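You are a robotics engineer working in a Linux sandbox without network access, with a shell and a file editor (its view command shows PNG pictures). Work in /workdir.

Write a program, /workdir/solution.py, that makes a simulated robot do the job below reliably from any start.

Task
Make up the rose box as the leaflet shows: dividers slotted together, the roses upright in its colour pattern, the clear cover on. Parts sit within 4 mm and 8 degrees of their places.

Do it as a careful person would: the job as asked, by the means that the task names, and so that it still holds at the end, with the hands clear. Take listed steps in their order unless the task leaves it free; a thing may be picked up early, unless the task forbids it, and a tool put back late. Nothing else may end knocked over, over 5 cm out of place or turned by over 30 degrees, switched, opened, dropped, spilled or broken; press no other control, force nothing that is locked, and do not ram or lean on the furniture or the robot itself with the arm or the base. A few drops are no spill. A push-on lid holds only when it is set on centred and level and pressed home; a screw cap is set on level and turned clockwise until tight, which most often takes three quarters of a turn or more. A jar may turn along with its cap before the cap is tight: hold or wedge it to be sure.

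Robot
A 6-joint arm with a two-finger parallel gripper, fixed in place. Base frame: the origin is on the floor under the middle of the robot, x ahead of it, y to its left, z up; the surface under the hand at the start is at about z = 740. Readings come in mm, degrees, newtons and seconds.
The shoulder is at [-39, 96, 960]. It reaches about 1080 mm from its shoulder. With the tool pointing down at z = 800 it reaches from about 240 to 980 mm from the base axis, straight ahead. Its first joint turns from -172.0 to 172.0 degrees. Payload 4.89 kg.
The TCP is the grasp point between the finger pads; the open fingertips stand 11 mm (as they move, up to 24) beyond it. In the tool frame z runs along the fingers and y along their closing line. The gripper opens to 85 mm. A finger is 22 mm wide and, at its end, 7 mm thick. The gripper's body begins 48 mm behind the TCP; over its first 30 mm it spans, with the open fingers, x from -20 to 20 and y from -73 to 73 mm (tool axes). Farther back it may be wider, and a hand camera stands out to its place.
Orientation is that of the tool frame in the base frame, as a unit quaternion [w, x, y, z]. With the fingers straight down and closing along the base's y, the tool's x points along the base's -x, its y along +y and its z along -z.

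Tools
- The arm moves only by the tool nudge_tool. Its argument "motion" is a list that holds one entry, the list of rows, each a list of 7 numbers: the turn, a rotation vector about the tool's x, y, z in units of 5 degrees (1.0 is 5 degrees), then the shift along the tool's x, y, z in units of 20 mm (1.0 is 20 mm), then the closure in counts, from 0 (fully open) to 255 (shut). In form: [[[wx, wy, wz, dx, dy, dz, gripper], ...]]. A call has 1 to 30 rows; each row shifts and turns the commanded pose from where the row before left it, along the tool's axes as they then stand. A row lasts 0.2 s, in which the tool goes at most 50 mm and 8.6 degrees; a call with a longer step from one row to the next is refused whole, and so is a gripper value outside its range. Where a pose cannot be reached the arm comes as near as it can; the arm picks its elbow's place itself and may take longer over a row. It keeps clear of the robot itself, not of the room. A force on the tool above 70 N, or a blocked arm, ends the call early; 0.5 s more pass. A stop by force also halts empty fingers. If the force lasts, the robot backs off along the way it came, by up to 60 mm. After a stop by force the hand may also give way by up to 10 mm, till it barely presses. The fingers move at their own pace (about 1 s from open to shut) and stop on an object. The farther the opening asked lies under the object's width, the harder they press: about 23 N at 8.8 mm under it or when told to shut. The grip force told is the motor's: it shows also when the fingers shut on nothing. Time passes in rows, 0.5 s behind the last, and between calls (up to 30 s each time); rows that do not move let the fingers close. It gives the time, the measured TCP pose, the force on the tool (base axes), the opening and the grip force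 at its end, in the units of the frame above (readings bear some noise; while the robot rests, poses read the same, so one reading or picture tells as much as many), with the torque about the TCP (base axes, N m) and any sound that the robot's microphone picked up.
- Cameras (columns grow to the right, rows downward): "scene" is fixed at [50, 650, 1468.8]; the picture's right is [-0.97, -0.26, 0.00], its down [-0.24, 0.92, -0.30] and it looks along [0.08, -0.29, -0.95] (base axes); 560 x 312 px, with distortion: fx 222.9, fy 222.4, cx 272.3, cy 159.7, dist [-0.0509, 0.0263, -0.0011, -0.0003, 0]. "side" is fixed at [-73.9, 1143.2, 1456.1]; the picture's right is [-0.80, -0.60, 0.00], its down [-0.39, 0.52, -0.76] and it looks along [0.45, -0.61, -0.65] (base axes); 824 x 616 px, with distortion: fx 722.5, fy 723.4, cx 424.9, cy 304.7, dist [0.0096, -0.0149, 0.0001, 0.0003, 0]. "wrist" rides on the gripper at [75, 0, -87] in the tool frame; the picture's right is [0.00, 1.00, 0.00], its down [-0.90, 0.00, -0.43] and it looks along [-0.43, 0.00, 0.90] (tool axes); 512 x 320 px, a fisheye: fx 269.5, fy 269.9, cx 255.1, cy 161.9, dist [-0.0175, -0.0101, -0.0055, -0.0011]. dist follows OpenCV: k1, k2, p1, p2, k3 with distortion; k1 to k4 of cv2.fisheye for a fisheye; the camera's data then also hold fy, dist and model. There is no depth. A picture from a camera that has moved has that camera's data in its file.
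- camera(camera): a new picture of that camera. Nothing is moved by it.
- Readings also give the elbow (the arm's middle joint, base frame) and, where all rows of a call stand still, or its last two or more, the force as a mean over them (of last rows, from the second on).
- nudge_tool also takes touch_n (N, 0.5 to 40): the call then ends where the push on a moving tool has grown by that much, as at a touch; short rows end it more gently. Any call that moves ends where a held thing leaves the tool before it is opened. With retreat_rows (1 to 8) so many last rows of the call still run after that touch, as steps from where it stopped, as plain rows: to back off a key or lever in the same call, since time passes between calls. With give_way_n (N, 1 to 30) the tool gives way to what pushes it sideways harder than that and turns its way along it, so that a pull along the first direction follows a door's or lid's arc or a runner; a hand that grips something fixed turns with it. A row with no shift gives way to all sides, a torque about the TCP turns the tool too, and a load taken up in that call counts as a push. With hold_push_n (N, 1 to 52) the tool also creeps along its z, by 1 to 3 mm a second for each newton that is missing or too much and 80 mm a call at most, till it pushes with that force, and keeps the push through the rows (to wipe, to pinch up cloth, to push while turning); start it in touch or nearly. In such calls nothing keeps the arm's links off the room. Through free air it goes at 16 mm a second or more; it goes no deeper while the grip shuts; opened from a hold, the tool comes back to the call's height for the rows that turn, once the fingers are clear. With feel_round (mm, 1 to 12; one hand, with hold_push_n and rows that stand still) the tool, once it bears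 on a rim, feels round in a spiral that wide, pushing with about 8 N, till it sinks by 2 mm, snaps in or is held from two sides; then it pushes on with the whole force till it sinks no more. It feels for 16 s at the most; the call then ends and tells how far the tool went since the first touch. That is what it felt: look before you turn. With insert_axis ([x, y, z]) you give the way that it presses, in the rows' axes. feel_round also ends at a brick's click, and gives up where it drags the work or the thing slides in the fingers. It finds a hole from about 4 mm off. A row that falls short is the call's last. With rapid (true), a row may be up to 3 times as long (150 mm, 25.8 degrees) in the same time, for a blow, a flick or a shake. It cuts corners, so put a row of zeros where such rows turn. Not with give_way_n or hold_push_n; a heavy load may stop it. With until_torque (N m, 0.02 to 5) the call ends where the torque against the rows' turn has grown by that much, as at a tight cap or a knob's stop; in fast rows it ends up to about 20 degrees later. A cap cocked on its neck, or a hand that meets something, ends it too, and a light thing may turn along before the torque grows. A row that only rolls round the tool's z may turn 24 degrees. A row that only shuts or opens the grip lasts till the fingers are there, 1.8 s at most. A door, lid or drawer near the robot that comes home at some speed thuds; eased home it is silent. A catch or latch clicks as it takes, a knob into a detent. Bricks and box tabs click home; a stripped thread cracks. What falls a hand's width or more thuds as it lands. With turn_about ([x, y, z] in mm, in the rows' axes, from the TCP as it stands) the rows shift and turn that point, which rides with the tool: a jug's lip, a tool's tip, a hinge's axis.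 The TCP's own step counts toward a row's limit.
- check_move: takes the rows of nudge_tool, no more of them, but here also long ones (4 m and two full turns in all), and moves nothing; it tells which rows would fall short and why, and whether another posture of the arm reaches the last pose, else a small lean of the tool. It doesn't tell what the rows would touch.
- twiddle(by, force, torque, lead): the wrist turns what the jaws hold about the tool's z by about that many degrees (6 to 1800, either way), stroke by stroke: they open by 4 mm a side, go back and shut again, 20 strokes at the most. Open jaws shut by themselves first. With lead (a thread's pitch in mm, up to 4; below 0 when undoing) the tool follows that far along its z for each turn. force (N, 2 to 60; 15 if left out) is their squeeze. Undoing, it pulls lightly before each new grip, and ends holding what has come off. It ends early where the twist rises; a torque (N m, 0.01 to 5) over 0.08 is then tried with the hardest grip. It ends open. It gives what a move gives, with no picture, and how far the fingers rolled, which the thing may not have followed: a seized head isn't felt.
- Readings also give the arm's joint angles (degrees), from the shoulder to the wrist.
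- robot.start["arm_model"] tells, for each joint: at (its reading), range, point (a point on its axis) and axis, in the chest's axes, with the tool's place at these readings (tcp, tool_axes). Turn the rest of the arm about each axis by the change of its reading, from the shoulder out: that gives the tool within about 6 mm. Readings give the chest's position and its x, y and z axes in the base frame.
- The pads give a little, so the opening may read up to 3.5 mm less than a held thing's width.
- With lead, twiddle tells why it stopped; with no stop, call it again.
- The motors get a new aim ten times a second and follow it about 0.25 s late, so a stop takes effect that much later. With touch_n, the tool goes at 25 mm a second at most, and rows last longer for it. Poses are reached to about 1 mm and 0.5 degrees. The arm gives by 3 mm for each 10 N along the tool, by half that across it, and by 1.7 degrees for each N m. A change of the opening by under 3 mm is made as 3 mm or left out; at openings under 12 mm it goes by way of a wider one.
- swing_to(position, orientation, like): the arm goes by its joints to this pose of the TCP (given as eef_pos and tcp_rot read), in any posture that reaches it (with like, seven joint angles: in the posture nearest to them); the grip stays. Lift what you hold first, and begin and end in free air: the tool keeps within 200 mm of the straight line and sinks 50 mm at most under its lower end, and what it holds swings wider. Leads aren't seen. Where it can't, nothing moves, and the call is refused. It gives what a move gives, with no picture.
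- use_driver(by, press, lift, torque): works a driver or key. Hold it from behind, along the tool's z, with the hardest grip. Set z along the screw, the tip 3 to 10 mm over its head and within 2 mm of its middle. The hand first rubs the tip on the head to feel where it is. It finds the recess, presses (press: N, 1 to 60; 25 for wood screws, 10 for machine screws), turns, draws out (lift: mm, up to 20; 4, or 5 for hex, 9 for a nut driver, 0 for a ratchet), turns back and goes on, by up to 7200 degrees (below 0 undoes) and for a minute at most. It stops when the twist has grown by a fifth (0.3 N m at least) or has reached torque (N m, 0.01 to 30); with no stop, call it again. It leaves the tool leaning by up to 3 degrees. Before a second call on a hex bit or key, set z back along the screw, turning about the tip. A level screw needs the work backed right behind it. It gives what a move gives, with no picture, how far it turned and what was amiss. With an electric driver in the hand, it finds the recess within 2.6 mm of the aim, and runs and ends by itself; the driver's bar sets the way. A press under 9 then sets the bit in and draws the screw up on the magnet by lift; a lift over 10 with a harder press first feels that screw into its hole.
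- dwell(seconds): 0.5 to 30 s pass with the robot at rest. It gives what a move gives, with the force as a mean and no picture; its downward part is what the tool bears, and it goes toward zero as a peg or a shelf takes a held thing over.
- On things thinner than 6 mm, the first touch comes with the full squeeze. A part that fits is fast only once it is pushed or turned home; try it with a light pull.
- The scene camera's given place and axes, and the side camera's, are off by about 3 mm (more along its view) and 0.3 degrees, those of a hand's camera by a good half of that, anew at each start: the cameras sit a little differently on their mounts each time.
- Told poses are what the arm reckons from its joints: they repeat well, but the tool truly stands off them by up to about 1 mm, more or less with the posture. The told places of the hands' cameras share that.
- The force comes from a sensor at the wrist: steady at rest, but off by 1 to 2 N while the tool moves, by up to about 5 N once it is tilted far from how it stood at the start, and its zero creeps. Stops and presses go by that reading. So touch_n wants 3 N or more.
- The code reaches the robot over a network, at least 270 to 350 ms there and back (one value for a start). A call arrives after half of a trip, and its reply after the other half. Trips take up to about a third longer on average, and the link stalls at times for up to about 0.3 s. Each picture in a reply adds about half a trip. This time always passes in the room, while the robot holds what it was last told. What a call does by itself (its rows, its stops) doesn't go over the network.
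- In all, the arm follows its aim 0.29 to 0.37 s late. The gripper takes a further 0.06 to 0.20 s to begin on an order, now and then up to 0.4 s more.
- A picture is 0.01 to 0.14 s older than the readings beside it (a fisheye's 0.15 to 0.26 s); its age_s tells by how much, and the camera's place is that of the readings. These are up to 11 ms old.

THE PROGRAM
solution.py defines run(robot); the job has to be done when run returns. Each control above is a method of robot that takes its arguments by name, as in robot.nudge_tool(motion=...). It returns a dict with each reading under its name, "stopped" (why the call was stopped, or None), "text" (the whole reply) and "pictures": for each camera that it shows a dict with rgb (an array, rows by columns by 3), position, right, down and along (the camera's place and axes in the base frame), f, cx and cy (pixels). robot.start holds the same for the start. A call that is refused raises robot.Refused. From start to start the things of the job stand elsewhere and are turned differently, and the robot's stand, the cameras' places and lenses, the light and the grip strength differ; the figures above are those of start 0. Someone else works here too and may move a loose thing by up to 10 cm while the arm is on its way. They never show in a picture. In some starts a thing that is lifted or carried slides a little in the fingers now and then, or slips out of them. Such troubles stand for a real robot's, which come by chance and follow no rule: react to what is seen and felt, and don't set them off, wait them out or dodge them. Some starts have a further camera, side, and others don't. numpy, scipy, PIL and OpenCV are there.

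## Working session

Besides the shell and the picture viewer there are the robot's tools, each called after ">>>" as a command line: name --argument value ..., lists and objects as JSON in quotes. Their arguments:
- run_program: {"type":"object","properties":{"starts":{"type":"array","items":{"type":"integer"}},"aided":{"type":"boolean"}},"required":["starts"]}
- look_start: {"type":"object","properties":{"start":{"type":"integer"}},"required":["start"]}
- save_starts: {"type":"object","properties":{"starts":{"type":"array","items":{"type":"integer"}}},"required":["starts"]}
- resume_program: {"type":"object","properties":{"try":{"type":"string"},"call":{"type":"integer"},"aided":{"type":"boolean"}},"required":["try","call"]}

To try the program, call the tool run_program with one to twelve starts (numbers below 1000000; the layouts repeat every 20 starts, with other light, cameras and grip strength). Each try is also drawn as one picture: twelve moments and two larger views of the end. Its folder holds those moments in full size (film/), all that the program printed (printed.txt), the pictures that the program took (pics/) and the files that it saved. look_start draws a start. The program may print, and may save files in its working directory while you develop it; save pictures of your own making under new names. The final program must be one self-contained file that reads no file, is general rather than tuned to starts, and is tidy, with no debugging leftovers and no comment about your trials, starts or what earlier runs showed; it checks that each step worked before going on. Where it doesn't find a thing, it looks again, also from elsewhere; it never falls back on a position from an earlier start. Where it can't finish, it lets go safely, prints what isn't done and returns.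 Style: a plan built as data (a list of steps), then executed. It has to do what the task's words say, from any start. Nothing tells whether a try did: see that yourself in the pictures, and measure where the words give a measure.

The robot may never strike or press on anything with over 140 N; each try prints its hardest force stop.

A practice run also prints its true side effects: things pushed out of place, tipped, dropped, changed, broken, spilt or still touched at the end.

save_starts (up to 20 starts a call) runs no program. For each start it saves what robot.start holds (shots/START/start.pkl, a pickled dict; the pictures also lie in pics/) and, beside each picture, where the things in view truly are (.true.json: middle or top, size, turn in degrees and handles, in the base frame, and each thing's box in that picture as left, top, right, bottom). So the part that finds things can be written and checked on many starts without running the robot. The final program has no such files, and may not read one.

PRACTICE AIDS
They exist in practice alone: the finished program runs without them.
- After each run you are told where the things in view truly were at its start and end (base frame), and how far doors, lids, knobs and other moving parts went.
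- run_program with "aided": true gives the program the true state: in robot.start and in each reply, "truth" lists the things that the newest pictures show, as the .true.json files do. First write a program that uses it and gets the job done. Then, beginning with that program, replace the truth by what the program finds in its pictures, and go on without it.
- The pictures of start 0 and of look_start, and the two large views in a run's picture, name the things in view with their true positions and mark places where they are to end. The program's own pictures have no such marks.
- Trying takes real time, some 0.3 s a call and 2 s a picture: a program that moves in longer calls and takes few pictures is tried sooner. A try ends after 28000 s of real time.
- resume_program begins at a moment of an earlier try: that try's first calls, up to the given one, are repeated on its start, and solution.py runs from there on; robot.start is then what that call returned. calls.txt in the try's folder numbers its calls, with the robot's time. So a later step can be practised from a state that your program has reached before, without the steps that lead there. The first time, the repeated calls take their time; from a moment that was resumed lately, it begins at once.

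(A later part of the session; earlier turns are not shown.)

```bash
cd /workdir && wc -l src/*.py && cat build.sh exp.sh && cat src/1_core.py
```

```text
  591 src/1_core.py
  448 src/2_see.py
  863 src/3_job.py
   32 src/4_exp.py
   37 src/8_inject.py
   37 src/9_dev.py
 2008 total
cat src/1_core.py src/2_see.py src/3_job.py src/9_dev.py > solution.py && python3 -m py_compile solution.py
cat src/1_core.py src/2_see.py src/3_job.py src/4_exp.py src/8_inject.py src/9_dev.py > solution.py && python3 -m py_compile solution.py
"""Make up the rose gift box: slot the dividers in, set the roses, put the cover on.

Lengths are in mm, angles in degrees, forces in N, all in the base frame.
"""
from collections import Counter, namedtuple
from functools import cache, cached_property

import cv2
import numpy as np
from scipy.ndimage import gaussian_filter1d
from scipy.optimize import least_squares
from scipy.spatial.transform import Rotation

# The work place.
TABLE = 740.0
MAT = TABLE + 9
FLOOR = MAT + 5                 # the inside of the box, and the ledge that bears the cover
RIM = MAT + 43
TRAVEL = 900.0                  # the TCP clears everything here, also with a part in the hand
COVER_TRAVEL = 925.0            # the held cover clears the roses
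SURVEY = 960.0
BACK, FRONT = -185.0, 195.0     # across the box: how far the parts may lie from it
LEAFLET = -240.0

# Sizes of the parts.
PITCH = 58.0                    # of the cells
RIM_HALF = (117.0, 88.0)        # middle lines of the box's walls
WALL = 2.0
LONG, SHORT = 231.0, 173.0
DIVIDER_HEIGHT, DIVIDER_THICKNESS = 34.0, 3.0
SLOT_DEPTH = {LONG: 28.0, SHORT: 17.0}      # of the guides in the box, and of the notches
NOTCHES = {LONG: ((-PITCH, 0, PITCH), 1), SHORT: ((-PITCH / 2, PITCH / 2), -1)}     # along it; up or down
HEAD_HEIGHT, HEAD_RADIUS = 40.0, 21.5
CUP_HEIGHT, CUP_RADII, LYING_TILT = 25.0, (15.5, 18.5), 81.0
COVER_HALF, COVER_HEIGHT = (123.5, 94.2), 66.0
RIBBON, KNOT, BOW, BOW_HEIGHT = 12.0, 18.0, 74.0, 18.0

# The hand.
WIDEST = 85.0
NEAREST, SPARE = 235.0, 4.0     # the least distance from the first joint, the least reach to spare
LOWEST_WRIST = 865.0
CAMERA = np.array([75.0, 0.0, -87.0])
UP = np.array([0.0, 0.0, 1.0])


class Setback(Exception):
    """An attempt failed in a way that a new attempt may mend."""


# ---------------------------------------------------------------- geometry

def wrap(angle, period=360.0):
    return (angle + period / 2) % period - period / 2


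def direction(angle):
    return np.array([np.cos(np.radians(angle)), np.sin(np.radians(angle)), 0.0])


def bearing(vector):
    return float(np.degrees(np.arctan2(vector[1], vector[0])))


def turn(axis, angle):
    return Rotation.from_rotvec(np.radians(angle) * np.asarray(axis, float)).as_matrix()


def attitude(heading, lean=0.0):
    """Tool axes with the camera looking along `heading` and the fingers leaning that way."""
    return turn(UP, heading) @ turn([0, 1, 0], -lean) @ np.diag([-1.0, 1.0, -1.0])


def apart(a, b):
    return float(np.hypot(a[0] - b[0], a[1] - b[1]))


class Place(namedtuple("Place", "x y yaw")):
    """Where a thing stands on the table."""

    def at(self, along=0.0, across=0.0, z=0.0):
        return (np.array([self.x, self.y, z]) + along * direction(self.yaw)
                + across * direction(self.yaw + 90))

    def shifted(self, along=0.0, across=0.0, by=0.0):
        return Place(*self.at(along, across)[:2], self.yaw + by)

    def facing(self, heading):
        """The same place of a thing with two like ends, with its yaw nearest to `heading`."""
        return Place(self.x, self.y, heading + wrap(self.yaw - heading, 180))

    def local(self, points):
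        offset = np.asarray(points, float)[..., :2] - [self.x, self.y]
        return offset @ np.array([direction(self.yaw)[:2], direction(self.yaw + 90)[:2]]).T

    def pose(self, z=0.0):
        return Pose(self.at(z=z), turn(UP, self.yaw))


class Pose(namedtuple("Pose", "position axes")):
    """A pose of the tool or of a part."""

    def at(self, points):
        return self.position + np.asarray(points, float) @ self.axes.T

    def moved(self, shift):
        return Pose(self.position + shift, self.axes)

    def at_height(self, z):
        return Pose(np.array([*self.position[:2], z]), self.axes)

    def turned(self, axis, angle, about):
        rotation = turn(axis, angle)
        return Pose(about + rotation @ (self.position - about), rotation @ self.axes)

    def towards(self, other, part):
        rotation = Rotation.from_matrix(self.axes.T @ other.axes).as_rotvec()
        return Pose(self.position + part * (other.position - self.position),
                    self.axes @ Rotation.from_rotvec(part * rotation).as_matrix())

    def varied(self, values):
        """The pose shifted along and turned about its own axes, by three values each."""
        return Pose(self.at(values[:3]), self.axes @ Rotation.from_rotvec(np.radians(values[3:])).as_matrix())

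    def along_with(self, start, goal):
        """Where this pose gets when another, to which it is fixed, goes from `start` to `goal`."""
        rotation = goal.axes @ start.axes.T
        return Pose(goal.position + rotation @ (self.position - start.position), rotation @ self.axes)

    @property
    def heading(self):
        return bearing(self.axes[:, 1]) - 90

    @property
    def place(self):
        return Place(*self.position[:2], bearing(self.axes[:, 0]))

    @property
    def level(self):
        return self.place.pose(self.position[2])


def camera_pose(point, heading, lean=0.0):
    """The pose with the camera straight above `point` and the TCP at its height."""
    axes = attitude(heading, lean)
    return Pose(point - (axes @ CAMERA) * [1, 1, 0], axes)


def tip_length(opening):
    """How far the fingertips stand beyond the TCP."""
    return np.sqrt(57.5 ** 2 - (opening / 2 - 5.7) ** 2) - 33.0


def hand_blocks(opening):
    """The hand as blocks in the tool frame, each given by its x, y and z ranges."""
    tip, half = tip_length(opening), opening / 2
    blocks = [((-20, 20), (-73, 73), (-95, -48)), ((-58, 40), (-40, 40), (-200, -80)),
              ((62, 88), (-14, 14), (-110, -81)), ((88, 99), (-14, 14), (-115, -95))]
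    for side in (-1, 1):
        blocks += [((-11, 11), (side * half, side * (half + 8)), (tip - 38, tip)),
                   ((-14, 14), (side * half, side * (half + 17)), (tip - 46, tip - 32)),
                   ((-20, 20), (side * (half + 2), side * (half + 33)), (-60, tip - 42))]
    return blocks


def block_points(block, spacing):
    ranges = [np.linspace(a, b, int(np.ceil(abs(b - a) / spacing)) + 1) for a, b in block]
    return np.stack(np.meshgrid(*ranges), -1).reshape(-1, 3)


class Obstacle(namedtuple("Obstacle", "place half radius top")):
    """An upright prism: a rectangle of the given half sizes, grown by `radius`."""

    def distance(self, points):
        outside = np.maximum(np.abs(self.place.local(points)) - self.half, 0)
        return np.maximum(np.linalg.norm(outside, axis=-1) - self.radius, points[..., 2] - self.top)


class Plate(namedtuple("Plate", "pose length")):
    """A divider in any pose, whose x runs along it and whose z points to its top edge."""

    @property
    def half(self):
        return np.array([self.length, DIVIDER_THICKNESS, DIVIDER_HEIGHT]) / 2

    @property
    def block(self):
        return [(-half, half) for half in self.half]

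    def distance(self, points):
        outside = np.abs((points - self.pose.position) @ self.pose.axes) - self.half
        return np.linalg.norm(np.maximum(outside, 0), axis=-1)

    @property
    def upright(self):
        """Whether it stands level on the mat or in the box."""
        (pitch, _, rise), foot = self.pose.axes[2], self.pose.position[2] - DIVIDER_HEIGHT / 2
        return abs(pitch) < 0.04 and abs(rise) > 0.95 and MAT - 7 < foot < FLOOR + 4

    def turned_over(self):
        return self._replace(pose=self.pose.varied([0, 0, 0, 180, 0, 0]))


@cache
def hand_points(*openings):
    return np.concatenate([block_points(block, 8) for opening in openings for block in hand_blocks(opening)])


def clearances(pose, openings, obstacles):
    """The least distance from the hand, at any of the openings, to each obstacle."""
    points = pose.position + hand_points(*openings) @ pose.axes.T
    points = points[points[:, 2] < LOWEST_WRIST]
    return np.array([obstacle.distance(points).min(initial=99.0) for obstacle in obstacles])


# ---------------------------------------------------------------- the arm

class Arm:
    """Moves the tool along straight lines and keeps track of the commanded pose."""

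    def __init__(self, robot, still_holds):
        self.robot, self.still_holds = robot, still_holds
        self.reading = robot.start
        self.aim = self.pose
        self.opening = WIDEST
        model = robot.start["arm_model"]
        points, axes = np.array(model["point"]), np.array(model["axis"])
        lateral = axes[1]
        self.base = np.array(robot.start["chest position"]) + points[0]
        self.stretch = sum(np.linalg.norm(np.cross(points[b] - points[a], lateral))
                           for a, b in ((1, 3), (3, 4)))
        self.side_offset = (points[6] - points[0]) @ lateral
        self.wrist_length = abs((points[6] - points[4]) @ axes[5])
        self.hand_length = (np.array(model["tcp"]) - points[5]) @ axes[6]

    @property
    def pose(self):
        w, x, y, z = self.reading["tcp_rot"]
        return Pose(np.array(self.reading["eef_pos"], float), Rotation.from_quat([x, y, z, w]).as_matrix())

    @property
    def force(self):
        return np.array(self.reading["contact_force"], float)

    @property
    def width(self):
        return self.reading["gripper_width"]

    def outward(self, point):
        return bearing(np.asarray(point)[:2] - self.base[:2])

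    def posture(self, pose):
        """The reach that is to spare at a pose, the angle of the last joint, and the height of the wrist."""
        along = pose.axes[:, 2]
        wrist = pose.position - self.hand_length * along - self.base
        radius = max(np.hypot(*wrist[:2]), self.side_offset)
        lateral = direction(bearing(wrist) - np.degrees(np.arcsin(self.side_offset / radius)) + 90)
        link = np.cross(along, lateral)
        link /= np.linalg.norm(link)
        wrist -= self.wrist_length * link
        return (self.stretch - np.linalg.norm(np.cross(wrist, lateral)),
                np.degrees(np.arctan2(link @ pose.axes[:, 1], -link @ pose.axes[:, 0])), wrist[2] + self.base[2])

    def reaches(self, *poses):
        for pose in poses:
            spare, roll, height = self.posture(pose)
            if spare < SPARE or abs(roll) > 155 or height < LOWEST_WRIST or apart(pose.position, self.base) < NEAREST:
                return False
        return True

    def easier(self, point, yaw):
        """Of the two headings along a line, the one that points away from the robot."""
        outward = self.outward(point)
        return outward + wrap(yaw - outward, 180)

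    def within_reach(self, pose):
        """The pose, drawn in or pushed out just so far that the arm can take it."""
        outward = direction(self.outward(pose.position))
        pose = pose.moved(outward * max(0.0, NEAREST - apart(pose.position, self.base)))
        while self.posture(pose)[0] < SPARE:
            pose = pose.moved(-2 * outward)
        return pose

    def _send(self, rows, **limits):
        motion = [[*map(float, step), round(255 * (1 - opening / WIDEST))] for *step, opening in rows]
        try:
            self.reading = self.robot.nudge_tool(motion=[motion], **limits)
        except self.robot.Refused as refusal:
            raise Setback(str(refusal)) from refusal
        if self.reading["stopped"]:
            self.aim = self.pose
        return self.reading["stopped"]

    def _path(self, start, goal, stride):
        """Poses on the straight way to the goal, turning the way that the last joint allows."""
        spin = wrap(goal.heading - start.heading)
        if abs(self.posture(start)[1] - spin - self.posture(goal)[1]) > 180:
            spin -= 360 * np.sign(spin)
        tilt = Rotation.from_matrix(start.axes.T @ turn(UP, -spin) @ goal.axes).as_rotvec()
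        shift = goal.position - start.position
        angle = abs(spin) + np.degrees(np.linalg.norm(tilt))
        count = int(np.ceil(max(np.linalg.norm(shift) / stride, angle / 8, 1)))
        between = [Pose(start.position + shift * part,
                        turn(UP, spin * part) @ start.axes @ Rotation.from_rotvec(tilt * part).as_matrix())
                   for part in np.arange(1, count) / count]
        return [*map(self.within_reach, between), goal]

    def _follow(self, poses, touch):
        """Run through the poses, and tell whether a touch ended that."""
        alarms = 0
        while poses:
            batch = poses[:30]
            rows = [[*np.degrees(Rotation.from_matrix(a.axes.T @ b.axes).as_rotvec()) / 5,
                     *a.axes.T @ (b.position - a.position) / 20, self.opening] for a, b in zip([self.aim, *batch], batch)]
            stopped = self._send(rows, **({"touch_n": touch} if touch else {}))
            if not stopped:
                self.aim, poses = batch[-1], poses[30:]
            elif touch and "as much as was asked" in stopped:
                return True
            elif "left the tool" in stopped and alarms < 3 and self.still_holds():
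                alarms += 1
                poses = poses[np.argmin([np.linalg.norm(pose.at(100 * np.eye(3)) - self.aim.at(100 * np.eye(3)))
                                         for pose in batch]):]
            else:
                raise Setback(stopped.split(";")[0])
        return False

    def move(self, goal, stride=36.0, touch=None, via=()):
        """Go to a pose in straight lines. With `touch`, stop at that force and tell whether it was met."""
        for corners in (via, ()):
            poses = []
            for start, end in zip([self.aim, *corners], [*corners, goal]):
                poses += poses[-1:] + self._path(start, end, stride)
            if self._follow(poses, touch):
                return True
            miss = np.linalg.norm(self.pose.position - goal.position)
            if miss < 3 and np.linalg.norm(self.force) < 3.5:
                self.aim = self.aim.towards(self.pose, 0.45)
            if miss < 3 or touch:
                return False
            self.aim = self.pose
            if miss > 30:
                break
        raise Setback("the arm doesn't get to its pose")

    def rise(self, z, stride=36.0):
        if self.aim.position[2] < z - 1:
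            self.move(self.within_reach(self.aim.at_height(z)), stride)

    def travel(self, goal, z=TRAVEL, stride=36.0):
        """Go to a pose by way of a height at which nothing is in the way."""
        self.move(goal, stride, via=[self.within_reach(pose.at_height(z))
                                     for pose in (self.aim, goal) if pose.position[2] < z - 1])

    def drag(self, shift, push):
        """Bear on what lies under the fingertips with the force `push`, and move by `shift`."""
        step = [0, 0, 0, *self.aim.axes.T @ shift / 200, self.opening]
        self._send([[0, 0, 0, 0, 0, 0, self.opening]] * 4 + [step] * 10, hold_push_n=push)
        self.aim = self.pose

    def set_opening(self, opening):
        self.opening = float(opening)
        self._send([[0, 0, 0, 0, 0, 0, self.opening]])

    def shut(self, opening):
        """Shut the fingers, and wait until they have come to rest."""
        self.set_opening(opening)
        for _ in range(4):
            if not self._send([[0, 0, 0, 0, 0, 0, self.opening]] * 6):
                return


# ---------------------------------------------------------------- pictures

class View:
    """A picture with its camera. `mount` corrects the camera's shift and turn in its own axes."""

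    def __init__(self, picture, mount=np.zeros(6), pose=None, opening=WIDEST, tint=1.0):
        self.pose, self.opening = pose, opening
        self.rgb = np.float32(np.asarray(picture["rgb"]) / tint)
        u, _, vt = np.linalg.svd(np.array([picture[k] for k in ("right", "down", "along")], float))
        self.told = np.array(picture["position"], float), u @ vt
        self.focal = np.array([picture["f"], picture.get("fy", picture["f"])])
        self.centre = np.array([picture["cx"], picture["cy"]])
        self.fisheye = picture.get("model") == "fisheye"
        self.dist = np.array(picture.get("dist", np.zeros(5)), float)
        self.remount(mount)

    def remount(self, mount):
        position, axes = self.told
        self.position = position + mount[:3] @ axes
        self.axes = Rotation.from_rotvec(np.radians(mount[3:])).as_matrix() @ axes

    def project(self, points):
        """Pixels of points; those behind or far beside the camera come to lie off the picture."""
        q = (np.asarray(points, float) - self.position) @ self.axes.T
        radius = np.hypot(q[..., 0], q[..., 1]) + 1e-9
        angle = np.arctan2(radius, q[..., 2])
        seen = angle < 1.12
        angle, k = np.minimum(angle, 1.12), self.dist
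        if self.fisheye:
            bent = angle * np.polyval([*k[::-1], 1], angle ** 2)
            flat = q[..., :2] * (bent / radius)[..., None]
        else:
            x, y = np.moveaxis(q[..., :2] * (np.tan(angle) / radius)[..., None], -1, 0)
            r2 = x * x + y * y
            gain = np.polyval([k[4], k[1], k[0], 1], r2)
            flat = np.stack([x * gain + 2 * k[2] * x * y + k[3] * (r2 + 2 * x * x),
                             y * gain + k[2] * (r2 + 2 * y * y) + 2 * k[3] * x * y], -1)
        return np.where(seen[..., None], flat * self.focal + self.centre, -1000.0)

    def sights(self, pixels):
        """Unit rays of a fisheye's pixels, in the camera's axes."""
        flat = (np.asarray(pixels, float) - self.centre) / self.focal
        bent = np.linalg.norm(flat, axis=-1) + 1e-9
        angle = bent
        for _ in range(8):
            angle = bent / np.polyval([*self.dist[::-1], 1], angle ** 2)
        return np.concatenate([flat * (np.sin(angle) / bent)[..., None], np.cos(angle)[..., None]], -1)

    def on_level(self, pixels, z):
        rays = self.sights(pixels) @ self.axes
        return self.position + rays * ((z - self.position[2]) / rays[..., 2])[..., None]

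    def sample(self, image, points):
        return sample(image, self.project(points))

    def outline(self, pose, *blocks):
        """1 where the picture would show the blocks, given in the frame of a pose."""
        mask = np.zeros(self.rgb.shape[:2], np.float32)
        for block in blocks:
            pixels = self.project(pose.at(block_points(block, 20)))
            pixels = pixels[pixels[:, 0] > -999]
            if len(pixels):
                cv2.fillConvexPoly(mask, cv2.convexHull(np.int32(np.round(pixels))), 1)
        return mask

    @cached_property
    def clear(self):
        """1 where the picture shows the room, 0 where the hand may hide it."""
        blocks = hand_blocks(self.opening)[4:] if self.pose else ()
        return 1 - cv2.dilate(self.outline(self.pose, *blocks), np.ones((7, 7)))


def sample(image, pixels):
    """The image's values at any array of pixels; zero off the picture."""
    pixels = np.asarray(pixels, np.float32)
    flat = pixels.reshape(-1, 2)
    rows = np.pad(flat, ((0, -len(flat) % 512), (0, 0))).reshape(-1, 512, 2)
    values = cv2.remap(np.asarray(image, np.float32), rows[..., 0], rows[..., 1], cv2.INTER_LINEAR)
    return values.reshape(-1, *image.shape[2:])[:len(flat)].reshape(pixels.shape[:-1] + image.shape[2:])


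def blurred(image, sigma):
    return cv2.GaussianBlur(np.asarray(image, np.float32), (0, 0), sigma)


class Grid:
    """A level square of sample points, for views from above."""

    def __init__(self, centre, half, cell):
        self.cell = cell
        steps = np.arange(-half, half + cell / 2, cell)
        self.xy = np.stack(np.meshgrid(centre[0] + steps, centre[1] + steps), -1)

    def at(self, z):
        return np.dstack([self.xy, np.full(self.xy.shape[:2], z)])

    def stencil(self, half, yaw):
        """Coordinates along and across `yaw` on a small square of cells."""
        steps = np.arange(-int(half / self.cell), int(half / self.cell) + 1) * self.cell
        return np.moveaxis(Place(0, 0, yaw).local(np.stack(np.meshgrid(steps, steps), -1)), -1, 0)

    def best_match(self, image, half, shape, yaws):
        """The place where the mean of an image under `shape(along, across)` is greatest."""
        best = (-np.inf, None)
        for yaw in yaws:
            kernel = shape(*self.stencil(half, yaw)).astype(np.float32)
            score = cv2.filter2D(image, -1, kernel / kernel[kernel > 0].sum(), borderType=cv2.BORDER_CONSTANT)
            best = max(best, (float(score.max()), Place(*self.xy.reshape(-1, 2)[score.argmax()], yaw)),
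                       key=lambda match: match[0])
        return best


Band = namedtuple("Band", "start end normal", defaults=[UP])


def trace_band(view, image, band, width, leeway):
    """Pixels on the middle line of a bright band that runs about where `band` says."""
    length = np.linalg.norm(band.end - band.start)
    along = (band.end - band.start) / length
    points = np.linspace(band.start, band.end, max(2, int(length / 4)))
    pixels = view.project(points)
    tangents, sides = (view.project(points + step) - pixels for step in (along, np.cross(band.normal, along)))
    found = []
    for pixel, tangent, side in zip(pixels, tangents, sides):
        if not 0 < np.linalg.norm(tangent) < 20:
            continue
        tangent = tangent / np.linalg.norm(tangent)
        normal = np.array([-tangent[1], tangent[0]])
        scale = min(abs(side @ normal), 20)
        half, reach = max(width * scale / 2, 1.1), max(leeway * max(scale, 1.0), 1.5)
        offsets = np.arange(-(reach + half + 2), reach + half + 2, 0.25)
        patch = pixel + offsets[None, :, None] * normal + np.arange(-2, 3)[:, None, None] * tangent
        inside = ((patch > 0) & (patch < np.array(image.shape[::-1]) - 1)).all((0, 2))
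        profile = sample(image, patch).mean(0)
        slope = gaussian_filter1d(profile, 2.4, order=1) * 4 * (gaussian_filter1d(inside * 1.0, 2.4) > 0.99)
        middles = np.arange(-reach, reach, 0.05)
        rising, falling = np.interp(middles - half, offsets, slope), -np.interp(middles + half, offsets, slope)
        strength = np.sqrt(np.maximum(rising, 0) * np.maximum(falling, 0))
        best = strength.argmax()
        if 0 < best < len(middles) - 1 and strength[best] > 0.03 * (np.interp(middles[best], offsets, profile) + 20):
            found.append(pixel + middles[best] * normal)
    return np.reshape(found, (-1, 2))


def fit_bands(views, images, lines, guess, width, leeways, spread, before=None):
    """Fit the parameters of `lines(parameters)` to the bands that the views show.

    `spread` tells how far each parameter may stray from the guess, and `before` is called
    with the parameters ahead of each use of the views. Gives the parameters and the number
    of points that bear out each line.
    """
    guess = parameters = np.array(guess, float)

    def misses(values):
        if before:
            before(values)
        segments, errors = lines(values), []
        for view, index, sights in traces:
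            normal = np.cross(segments[index].start - view.position, segments[index].end - view.position)
            errors.append(view.focal[0] * sights @ view.axes @ normal / np.linalg.norm(normal))
        return errors

    for leeway in leeways:
        traces = [(view, index, view.sights(trace_band(view, image, segment, width, leeway)))
                  for view, image in zip(views, images) for index, segment in enumerate(lines(parameters))]
        for scale in (leeway, 0.4):
            parameters = least_squares(lambda values: np.concatenate([*misses(values), 0.4 * (values - guess) / spread]),
                                       parameters, loss="cauchy", f_scale=scale).x
        errors = misses(parameters)
    support = np.zeros(len(lines(parameters)), int)
    for (_, index, _), error in zip(traces, errors):
        support[index] += np.sum(np.abs(error) < max(1.0, width / 5))
    return parameters, support


def patches(block, spacing):
    """The middles of small patches strewn over the faces of a block, and their areas as vectors along the normals."""
    low, high = np.array(block, float).T
    found = []
    for axis in range(3):
        sides = np.delete(high - low, axis)
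        count = int(np.prod(np.maximum(np.round(sides / spacing), 1)))
        steps = np.arange(count) + 0.5
        parts = np.stack([steps / count, steps * 0.618034 % 1], 1)
        levels = np.unique(block[axis])
        area = np.tile(np.prod(sides) / count / len(levels) * np.eye(3)[axis], (count, 1))
        found += [np.stack([np.insert(np.delete(low, axis) + parts * sides, axis, level, 1), area], 1)
                  for level in levels if sides.all()]
    return np.concatenate(found)


def agreement(views, votes, shape, positions, axes):
    """For each pose of a shape, the votes that its outline collects in the views, and the pixels that it covers."""
    points, areas = (np.einsum("nij,pj->npi", axes, shape[:, index]) for index in range(2))
    points, collected, covered = points + positions[:, None], 0.0, 0.0
    for view, vote in zip(views, votes):
        rays = points - view.position
        pixels = view.focal[0] ** 2 * np.abs(np.sum(rays * areas, -1)) / np.linalg.norm(rays, axis=-1) ** 3
        found = view.sample(vote, points)
        collected, covered = collected + np.sum(pixels * found, 1), covered + np.sum(pixels * np.abs(found), 1)
    return collected, covered


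def match_shape(views, votes, shape, guess, spread, rounds=14):
    """The pose near a guess at which a shape collects the most votes, with those votes and their share.

    The votes are pictures with 1 where the shape may be, -1 where it is not and 0 where nothing is known.
    """
    generator = np.random.default_rng(0)
    mean, covariance = np.zeros(6), np.diag(np.square(spread, dtype=float))
    for _ in range(rounds):
        tries = generator.multivariate_normal(mean, covariance, 400)
        collected, _ = agreement(views, votes, shape, guess.at(tries[:, :3]),
                                 guess.axes @ Rotation.from_rotvec(np.radians(tries[:, 3:])).as_matrix())
        best = tries[np.argsort(-collected)[:30]]
        covariance = 0.25 * covariance + 0.75 * (best - mean).T @ (best - mean) / len(best)
        mean = best.mean(0)
    pose = guess.varied(mean)
    collected, covered = agreement(views, votes, shape, pose.position[None], pose.axes[None])
    return pose, collected[0], collected[0] / (covered[0] + 1)
```

```bash
cd /workdir && sed -n 1,420p src/2_see.py
```

```text
# ---------------------------------------------------------------- colours

def channels(view, sigma=0.8):
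    return np.moveaxis(blurred(view.rgb, sigma) + 4, -1, 0)


def is_blue(view):
    r, g, b = channels(view)
    return (b > 1.4 * r) & (b > 1.1 * g) & (b > 30)


def is_mat(view):
    r, g, b = channels(view, 1.2)
    return (g > 1.22 * r) & (g > 1.04 * b) & (b > 0.6 * g)


def is_cream(view):
    r, g, b = channels(view)
    mat = is_mat(view)
    return (r > 1.05 * b) & (r > g) & (r < 1.3 * g) & (b > 0.62 * g) & (g > 1.45 * np.median(g[mat] if mat.any() else g))


def is_grey(view):
    r, g, b = channels(view, 1.2)
    return (np.abs(r / g - 0.97) < 0.11) & (np.abs(b / g - 1.02) < 0.09) & (g > 35)


def is_cup(view):
    r, g, b = channels(view)
    return (g > 1.4 * r) & (g > 2 * b)


def is_petal(view, colour):
    """White petals, or else red and pink ones alike."""
    r, g, b = channels(view)
    if colour == "white":
        return (r > 1.07 * b + 2) & (r > 0.98 * g) & (r < 1.3 * g + 3) & (b > 0.58 * g) & (g > 25)
    return (r > 1.5 * g) & (r > 1.15 * b) & (b > 0.9 * g - 3) & (r > 18)


def is_ground(view):
    return is_mat(view) | is_grey(view) | is_blue(view)


def is_yellow(view):
    r, g, b = channels(view)
    return (g > 1.75 * b) & (r > g) & (r < 1.75 * g) & (g > 35)


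def measure_tint(views):
    """The colour cast of the hand's camera, from the grey table top."""
    grey = np.median(np.concatenate([view.rgb[is_grey(view)] for view in views]), 0)
    return grey / grey.mean()


def yellowness(view):
    r, g, b = np.moveaxis(view.rgb, -1, 0)
    return np.maximum(np.minimum(r, 1.25 * g) - b - 10, 0)


# ---------------------------------------------------------------- the box

def rim_lines(box):
    a, b = RIM_HALF
    return ([Band(box.at(6 - a, s * b, RIM), box.at(a - 6, s * b, RIM)) for s in (-1, 1)]
            + [Band(box.at(s * a, 6 - b, RIM), box.at(s * a, b - 6, RIM)) for s in (-1, 1)])


def spot_box(views, centre):
    """Roughly where blue patches of the box's size lie within green, the likeliest first."""
    grid, found = Grid(centre, 1100, 6), []
    for view in views:
        points = grid.at((MAT + RIM) / 2)
        blue = cv2.morphologyEx(np.uint8(view.sample(is_blue(view), points) > 0.5), cv2.MORPH_OPEN, np.ones((3, 3)))
        green = view.sample(is_mat(view), points)
        count, labels, stats, _ = cv2.connectedComponentsWithStats(blue)
        for label in range(1, count):
            share = stats[label, cv2.CC_STAT_AREA] * grid.cell ** 2 / (4 * RIM_HALF[0] * RIM_HALF[1])
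            if 0.2 < share < 2.5:
                patch = np.uint8(labels == label)
                ring = cv2.dilate(patch, np.ones((13, 13))) > patch
                found.append((green[ring].mean() * min(share, 1), grid.xy[patch > 0].mean(0)))
    return [point for score, point in sorted(found, key=lambda entry: -entry[0]) if score > 0.04]


def search_box(view, centre):
    """The box's place from its bright rim, anywhere near a point."""
    grid = Grid(centre, 300, 2.0)
    light = view.rgb.mean(2)
    ridge = cv2.morphologyEx(blurred(light, 0.6), cv2.MORPH_TOPHAT, np.ones((5, 5))) / (light + 20)
    ridge = np.minimum(ridge, 0.15) * is_blue(view)
    ridge = blurred(view.sample(ridge, grid.at(RIM)), 1.2)

    def outline(along, across):
        return np.abs(np.maximum(np.abs(along) - RIM_HALF[0], np.abs(across) - RIM_HALF[1])) < 1.5

    return grid.best_match(ridge, 150, outline, np.arange(0, 180, 2.0))[1]


def fit_box(view, guess, walls=3):
    """The box's place near a guess, or None where the view doesn't show so many walls there."""
    values, support = fit_bands([view], [view.rgb.mean(2)], lambda v: rim_lines(Place(*v)), guess, WALL,
                                (5, 2, 1.2), [20, 20, 10])
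    if min(support[:2].max(), support[2:].max()) >= 4 * walls and np.sum(support >= 8) >= walls:
        return Place(*values)
    return None


def fit_mount(views, guess):
    """The box's place together with the error of the hand's camera on its mount, or None."""
    def remount(values):
        for view in views:
            view.remount(values[3:])

    values, support = fit_bands(views, [view.rgb.mean(2) for view in views], lambda v: rim_lines(Place(*v[:3])),
                                [*guess, *np.zeros(6)], WALL, (6, 2.5, 1.2), [30, 30, 10, 2, 2, 2, 0.1, 0.1, 0.1], remount)
    return (Place(*values[:3]), values[3:]) if np.sort(support)[1] >= 12 * len(views) else None


# ---------------------------------------------------------------- the dividers

Blob = namedtuple("Blob", "place length width")


def spot_dividers(view):
    """Long, cream patches on the mat: single upright dividers, or several that hide each other."""
    grid, found = Grid(view.position, 400, 1.0), []
    points = grid.at(MAT + DIVIDER_HEIGHT)
    along, across = grid.stencil(6, view.pose.heading)
    cream = np.uint8(view.sample(is_cream(view) * view.clear, points) > 0.5)
    cream = cv2.morphologyEx(cream, cv2.MORPH_CLOSE, np.uint8((np.abs(across) < 0.75) & (np.abs(along) < 6.1)))
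    green = view.sample(is_mat(view), points)
    count, labels, stats, _ = cv2.connectedComponentsWithStats(cream)
    for label in np.flatnonzero(stats[1:, cv2.CC_STAT_AREA] > 200) + 1:
        patch = np.uint8(labels == label)
        (x, y), sizes, yaw = cv2.minAreaRect(np.float32(grid.xy[patch > 0]))
        ring = cv2.dilate(patch, np.ones((61, 61))) > patch
        if 90 < max(sizes) < LONG + 40 and min(sizes) < 160 and green[ring].mean() > 0.08:
            found.append(Blob(Place(x, y, yaw if sizes[0] > sizes[1] else yaw + 90), max(sizes), min(sizes)))
    return found


def fit_top_edge(view, guess, top, reach, leeway):
    """The line of a divider's top edge over the stretch `reach`; its place along it is kept."""
    def lines(values):
        place = guess.shifted(0, *values)
        return [Band(place.at(reach[0], 0, top), place.at(reach[1], 0, top))]

    values, support = fit_bands([view], [view.rgb[..., 0]], lines, [0, 0], DIVIDER_THICKNESS, (leeway, 1.5), [20, 10])
    return guess.shifted(0, *values) if support[0] >= 0.5 * (reach[1] - reach[0]) / 4 else None


def edge_profile(view, place, top, steps):
    """The brightness along a divider's top edge, as a share of the usual."""
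    points = place.at(0, 0, top) + steps[:, None, None] * direction(place.yaw) \
        + np.array([-0.5, 0, 0.5])[:, None] * direction(place.yaw + 90)
    seen = view.sample(np.ones(view.rgb.shape[:2]), points).min(1) > 0.99
    profile = view.sample(view.rgb[..., 0], points).mean(1)
    return profile / max(np.percentile(profile, 80), 1), seen


def fit_near_end(view, place, length, top, leeway):
    """The divider's place from the end that points against its yaw, or None."""
    steps = np.arange(-leeway - 4, leeway + 12, 0.1) - length / 2
    profile, seen = edge_profile(view, place, top, steps)
    slope = gaussian_filter1d(profile, 5, order=1) * 10 * (gaussian_filter1d(seen * 1.0, 5) > 0.99)
    strong = np.flatnonzero(slope > max(0.7 * slope.max(), 0.08))
    if not len(strong):
        return None
    last = strong[strong > strong[-1] - 15]
    return place.shifted(steps[last[slope[last].argmax()]] + length / 2)


def board_votes(view, box):
    """Above 0 where a picture shows a divider's board, below 0 where it shows the ground, 0 where it can't tell."""
    r, g, b = channels(view, 0.5)
    (u, v), height = np.add(RIM_HALF, WALL / 2), (FLOOR, RIM)
    walls = view.outline(box.pose(), *[((-u, u), sorted((s * v, s * (v - WALL))), height) for s in (-1, 1)],
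                         *[(sorted((s * u, s * (u - WALL))), (-v, v), height) for s in (-1, 1)])
    inside = view.outline(box.pose(RIM), ((-u, u), (-v, v), (0, 0))) > 0
    tan = np.where(inside, b < 1.35 * r, (r > 1.08 * b) & (r > g) & (g > 20)) & (r < 1.36 * g) & (b > 0.48 * g)
    ground, petals = (r < 1.08 * g) & ~tan & ~is_cup(view) & (walls == 0), is_petal(view, "red")
    beside_ground, beside_petals = (cv2.dilate(np.uint8(mask), np.ones((5, 5))) > 0 for mask in (ground, petals))
    fringe = tan & beside_ground & (r < 0.6 * cv2.dilate(r, np.ones((5, 5))))
    on_table = view.outline(box.pose(MAT), ((-600, 600), (BACK, FRONT), (0, 0)))
    return (on_table * (tan & ~fringe & ~beside_petals) - 2 * (ground | fringe) - 0.2 * (petals & ~tan)) * view.clear


def guess_plates(worth, corner, cell, generator, count=40000):
    """The poses at which a short divider covers the most worth in a block of cells: any, then upright ones."""
    hull = np.argwhere(worth >= 3) * cell + corner
    a, b = hull[generator.integers(len(hull), size=(2, 5 * count))]
    keep = np.flatnonzero(np.abs(np.linalg.norm(a - b, axis=1) - 0.65 * SHORT) < 0.35 * SHORT)[:count]
    probes = np.array([[x, 0, z] for x in np.linspace(-0.47, 0.47, 12) * SHORT for z in (-13, 0, 13)])
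    for free in (1, 0):
        middles = (a + b)[keep] / 2 * [1, 1, free] + (1 - free) * (MAT + FLOOR + DIVIDER_HEIGHT) / 2 * UP
        along = (b - a)[keep] * [1, 1, free] + 1e-6
        normal = np.cross(generator.normal(size=along.shape) * free + UP, along)
        axes = np.stack([along, normal, np.cross(along, normal)], -1)
        axes /= np.linalg.norm(axes, axis=1, keepdims=True)
        cells = np.round((middles[:, None] + np.einsum("nij,pj->npi", axes, probes) - corner) / cell).astype(int)
        score = worth[tuple(np.moveaxis(np.clip(cells, 0, np.array(worth.shape) - 1), -1, 0))].sum(1)
        for _ in range(2 if free else 4):
            best = score.argmax()
            yield Pose(middles[best], axes[best])
            score[np.linalg.norm((middles - middles[best]) @ axes[best] / [60, 9, 9], axis=1) < 1] = -999


def spot_plates(views, box, generator):
    """The dividers in the views, however they lie.

    Each in turn is fitted to the board that is left unexplained, the upright ones first.
    """
    boards, frame = [board_votes(view, box) for view in views], box.pose()
    low, high, cell = np.array([-400, BACK, TABLE]), np.array([480, FRONT, RIM + 50]), 3.0
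    points = frame.at(np.moveaxis(np.mgrid[tuple(slice(a, b, cell) for a, b in zip(low, high))], 0, -1))
    pixels = [np.float32(view.project(points)) for view in views]

    def unexplained(plates):
        return [np.where(sum(view.outline(plate.pose, plate.block) for plate in plates), np.minimum(board, 0), board)
                for view, board in zip(views, boards)]

    def fit(votes, guess, slack, free=False):
        tilts = (12, 2) if free or not guess.upright else (0, 0)
        pose, total, share = match_shape(views, [blurred(vote, 0.7) for vote in votes], patches(guess.block, 9),
                                         guess.pose, [slack, 2, 2, *tilts, 1.5])
        return total, share, guess._replace(pose=pose)

    def merit(match):
        return match[0] * abs(match[1])

    plates, left = [], [LONG] * 2 + [SHORT] * 3
    while left:
        votes = unexplained(plates)
        found = np.array([sample(cv2.dilate(vote, np.ones((3, 3))), at) for vote, at in zip(votes, pixels)])
        against, backing = np.sum(found < -1, 0), np.sum(found > 0.3, 0)
        worth = np.where(against > 0, -np.minimum(against, 3), np.minimum(backing, 5))
        if np.sum(worth >= 3) < 100:
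            break
        matches = [fit(votes, Plate(Pose(frame.at(guess.position), frame.axes @ guess.axes), SHORT), 8)
                   for guess in guess_plates(worth, low, cell, generator)]
        note("   cands", *["%d/%.2f@%s"%(m[0],m[1],np.r_[box.local(m[2].pose.position),m[2].pose.position[2],10*m[2].pose.axes[2]].round().astype(int)) for m in matches])
        *_, best = max(matches, key=lambda match: (match[2].upright and match[1] > 0.6, merit(match)))
        total, share, plate = max((fit(votes, best._replace(length=length), 20) for length in set(left)), key=merit)
        note("   plate", total, share, plate.length, box.local(plate.pose.position), plate.pose.position[2])
        if share < 0.3 or total < 1200:
            break
        plates.append(plate)
        left.remove(plate.length)
    for index in [*range(len(plates))] * 2:
        *_, plates[index] = fit(unexplained(plates[:index] + plates[index + 1:]), plates[index], 3, free=True)
    return [right_way_up(views, plate) for plate in plates]


def right_way_up(views, plate):
    """The plate with its z to the edge that belongs on top, which the notches tell where it lies rather flat."""
    places, side = NOTCHES[plate.length]
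    steps = np.arange(-9, 9.5)

    def evidence(candidate):
        if abs(candidate.pose.axes[2, 2]) > 0.75:
            return candidate.pose.axes[2, 2]
        points = candidate.pose.at([[[x + step, 0, side * z] for x in places for z in (6, 9, 12)] for step in steps])
        profile = 0.0
        for view in views:
            sight = view.position - plate.pose.position
            shown = (view.sample(view.clear, points) > 0.9).all(0)
            light = np.log(view.sample(view.rgb[..., 0], points) + 10)
            profile += (light * shown).sum(1) * (sight @ plate.pose.axes[:, 1] / (sight @ sight)) ** 2
        note("   notch", 1e4 * np.max(np.minimum(profile[:-10], profile[10:]) - profile[5:-5]))
        return np.max(np.minimum(profile[:-10], profile[10:]) - profile[5:-5])

    return max(plate, plate.turned_over(), key=evidence)


# ---------------------------------------------------------------- the roses

Rose = namedtuple("Rose", "colour head axis")


def across_sight(view, point):
    """Two unit vectors that span the plane across the line of sight to a point."""
    sight = (point - view.position) / np.linalg.norm(point - view.position)
    first = np.cross(sight, view.axes[1])
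    return np.array([first, np.cross(sight, first)]) / np.linalg.norm(first)


def fit_head(view, colour, point):
    """The middle of the head seen about `point`, at the height of that point, or None."""
    petals, height = blurred(is_petal(view, colour), 0.7), point[2]
    angles, radii = np.radians(np.arange(0, 360, 6)), np.arange(0, 34, 0.25)
    spokes = np.stack([np.cos(angles), np.sin(angles)], -1)
    for _ in range(4):
        plane = across_sight(view, point)
        points = point + radii[None, :, None] * (spokes @ plane)[:, None]
        inside = gaussian_filter1d(view.sample(petals, points), 4, axis=1) > 0.5
        ends = np.cumsum(np.where(inside, 1.0, -2.0), 1).argmax(1)
        seen = view.sample(view.clear, points)[np.arange(len(ends)), np.minimum(ends + 6, len(radii) - 1)] > 0.9
        edge = (spokes * radii[ends, None])[seen & (ends > 8) & (ends < len(radii) - 6)]
        if len(edge) < 30:
            return None
        fit = least_squares(lambda v: np.linalg.norm(edge - v[:2], axis=1) - v[2], [0, 0, HEAD_RADIUS],
                            loss="cauchy", f_scale=1.5)
        sight = point + fit.x[:2] @ plane - view.position
        point = view.position + sight * (height - view.position[2]) / sight[2]
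    return point if np.sum(np.abs(fit.fun) < 3) >= 36 and 14 < fit.x[2] < 29 else None


def heart(view, image, point):
    """The mean of an image over the middle of a head at `point`."""
    disc = np.array([radius * direction(angle)[:2] for radius in (4, 9, 13) for angle in range(0, 360, 15)])
    return view.sample(image, point + disc @ across_sight(view, point)).mean(0)


def upright_rose(view, head):
    red, green, blue = heart(view, view.rgb, head)
    paleness = (green + blue) / red
    return Rose("red" if paleness < 0.22 else "pink" if paleness < 1.2 else "white", head, UP)


def fit_in_cell(view, middle):
    """The rose that stands in the cell about `middle`, or None."""
    grid = Grid(middle, 34, 0.5)
    disc = np.float32(np.hypot(*grid.stencil(HEAD_RADIUS, 0)) < HEAD_RADIUS)
    for colour in ("white", "red"):
        petals = view.sample(is_petal(view, colour), grid.at(middle[2] + 3))
        share = cv2.filter2D(petals, -1, disc / disc.sum(), borderType=cv2.BORDER_CONSTANT)
        if share.max() > 0.94:
            return upright_rose(view, np.array([*grid.xy[share > share.max() - 0.004].mean(0), middle[2]]))
    return None


def spot_roses(view):
    """The roses that a view shows steeply from above, taken to stand upright on the mat."""
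    grid, found = Grid(view.position, 260, 2.0), []
    points = grid.at(MAT + HEAD_HEIGHT)
    steep = np.linalg.norm(grid.xy - view.position[:2], axis=-1) < view.position[2] - MAT - HEAD_HEIGHT
    radius = np.hypot(*grid.stencil(34, 0))

    def mean(image, inner, outer):
        kernel = np.float32((radius >= inner) & (radius <= outer))
        return cv2.filter2D(view.sample(image, points), -1, kernel / kernel.sum())

    framed = mean(is_ground(view) | is_cup(view), 24, 33) > 0.25 * mean(view.clear, 24, 33)
    for colour in ("white", "red"):
        petals = is_petal(view, colour) * view.clear
        merit = mean(petals, 0, 21) - mean(petals, 25, 31)
        peaks = (merit == cv2.dilate(merit, np.uint8(radius < 25))) & (merit > 0.25) & (mean(petals, 0, 9) > 0.85)
        for peak in zip(*np.nonzero(peaks & steep & framed)):
            head = fit_head(view, colour, points[peak])
            if head is not None and all(apart(head, other.head) > 15 for other in found):
                found.append(upright_rose(view, head))
    return found


def cross_sights(views, points):
    """The point nearest to the lines of sight to the given points, and how far it misses them."""
    sights = [(point - view.position) / np.linalg.norm(point - view.position) for view, point in zip(views, points)]
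    normals = [np.eye(3) - np.outer(sight, sight) for sight in sights]
    point = np.linalg.solve(sum(normals), sum(normal @ view.position for normal, view in zip(normals, views)))
    return point, max(np.linalg.norm(normal @ (point - view.position)) for normal, view in zip(normals, views))


def fit_axis(views, head):
    """The way from a rose's foot to its head, from where its green cup shows."""
    steps = np.arange(-50, 51.0)
    flat = np.stack(np.meshgrid(steps, steps), -1)
    beside_head = np.linalg.norm(flat, axis=-1) > HEAD_RADIUS + 1
    ring = np.array([direction(angle) for angle in range(0, 360, 30)])
    cup = np.concatenate([ring * radius + (z - HEAD_HEIGHT) * UP for radius, z in zip(CUP_RADII, (0, CUP_HEIGHT))])
    planes = [across_sight(view, head) for view in views]
    votes = [view.sample((1.0 * is_cup(view) - is_ground(view)) * view.clear, head + flat @ plane) * beside_head
             for view, plane in zip(views, planes)]

    def merit(rotation):
        total = 0.0
        for view, plane, vote in zip(views, planes, votes):
            sight, points = head - view.position, head + cup @ rotation.T - view.position
            outline = (points * (sight @ sight / (points @ sight))[:, None]) @ plane.T
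            mask = np.zeros(vote.shape, np.uint8)
            cv2.fillConvexPoly(mask, cv2.convexHull(np.int32(np.round(outline + 50))), 1)
            total += vote[mask > 0].sum()
        return total

    lying = head[2] < MAT + HEAD_RADIUS + 4
    tilts = [LYING_TILT] if lying else range(18, 100, 9)
    tilted = max((turn(direction(azimuth), tilt) for tilt in tilts for azimuth in range(0, 360, 5)), key=merit)
    return tilted @ UP if lying or merit(tilted) > max(merit(np.eye(3)), 0) + 150 else UP


# ---------------------------------------------------------------- the cover

BOW_BLOCK = ((-BOW / 2, BOW / 2), (-KNOT / 2, KNOT / 2), (0, BOW_HEIGHT))


@cache
def ribbon_shape():
    """The bow and the ribbon on the cover's top, from the middle of that."""
    (a, b), strip = COVER_HALF, (-RIBBON / 2, RIBBON / 2)
    blocks = [BOW_BLOCK]
    for s in (-1, 1):
        blocks += [(sorted((s * BOW / 2, s * a)), strip, (0, 0)), (strip, sorted((s * KNOT / 2, s * b)), (0, 0))]
    return np.concatenate([patches(block, 6) for block in blocks])


def ribbon_bands(cover):
    """The ribbon's four arms on the top, then its four ends on the walls."""
    x, y, z = cover.axes.T
    arms = [(s * x, BOW / 2, COVER_HALF[0]) for s in (-1, 1)] + [(s * y, KNOT / 2, COVER_HALF[1]) for s in (-1, 1)]
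    return ([Band(cover.position + way * (inner + 10), cover.position + way * (outer - 6), z) for way, inner, outer in arms]
            + [Band(cover.position + way * outer - 8 * z, cover.position + way * outer - (COVER_HEIGHT - 8) * z, way)
               for way, _, outer in arms])


def search_cover(views, centre, half):
    """The cover's place from the cross of its ribbon, or None."""
    grid = Grid(centre, half, 3.0)
    points = grid.at(MAT + COVER_HEIGHT)
```

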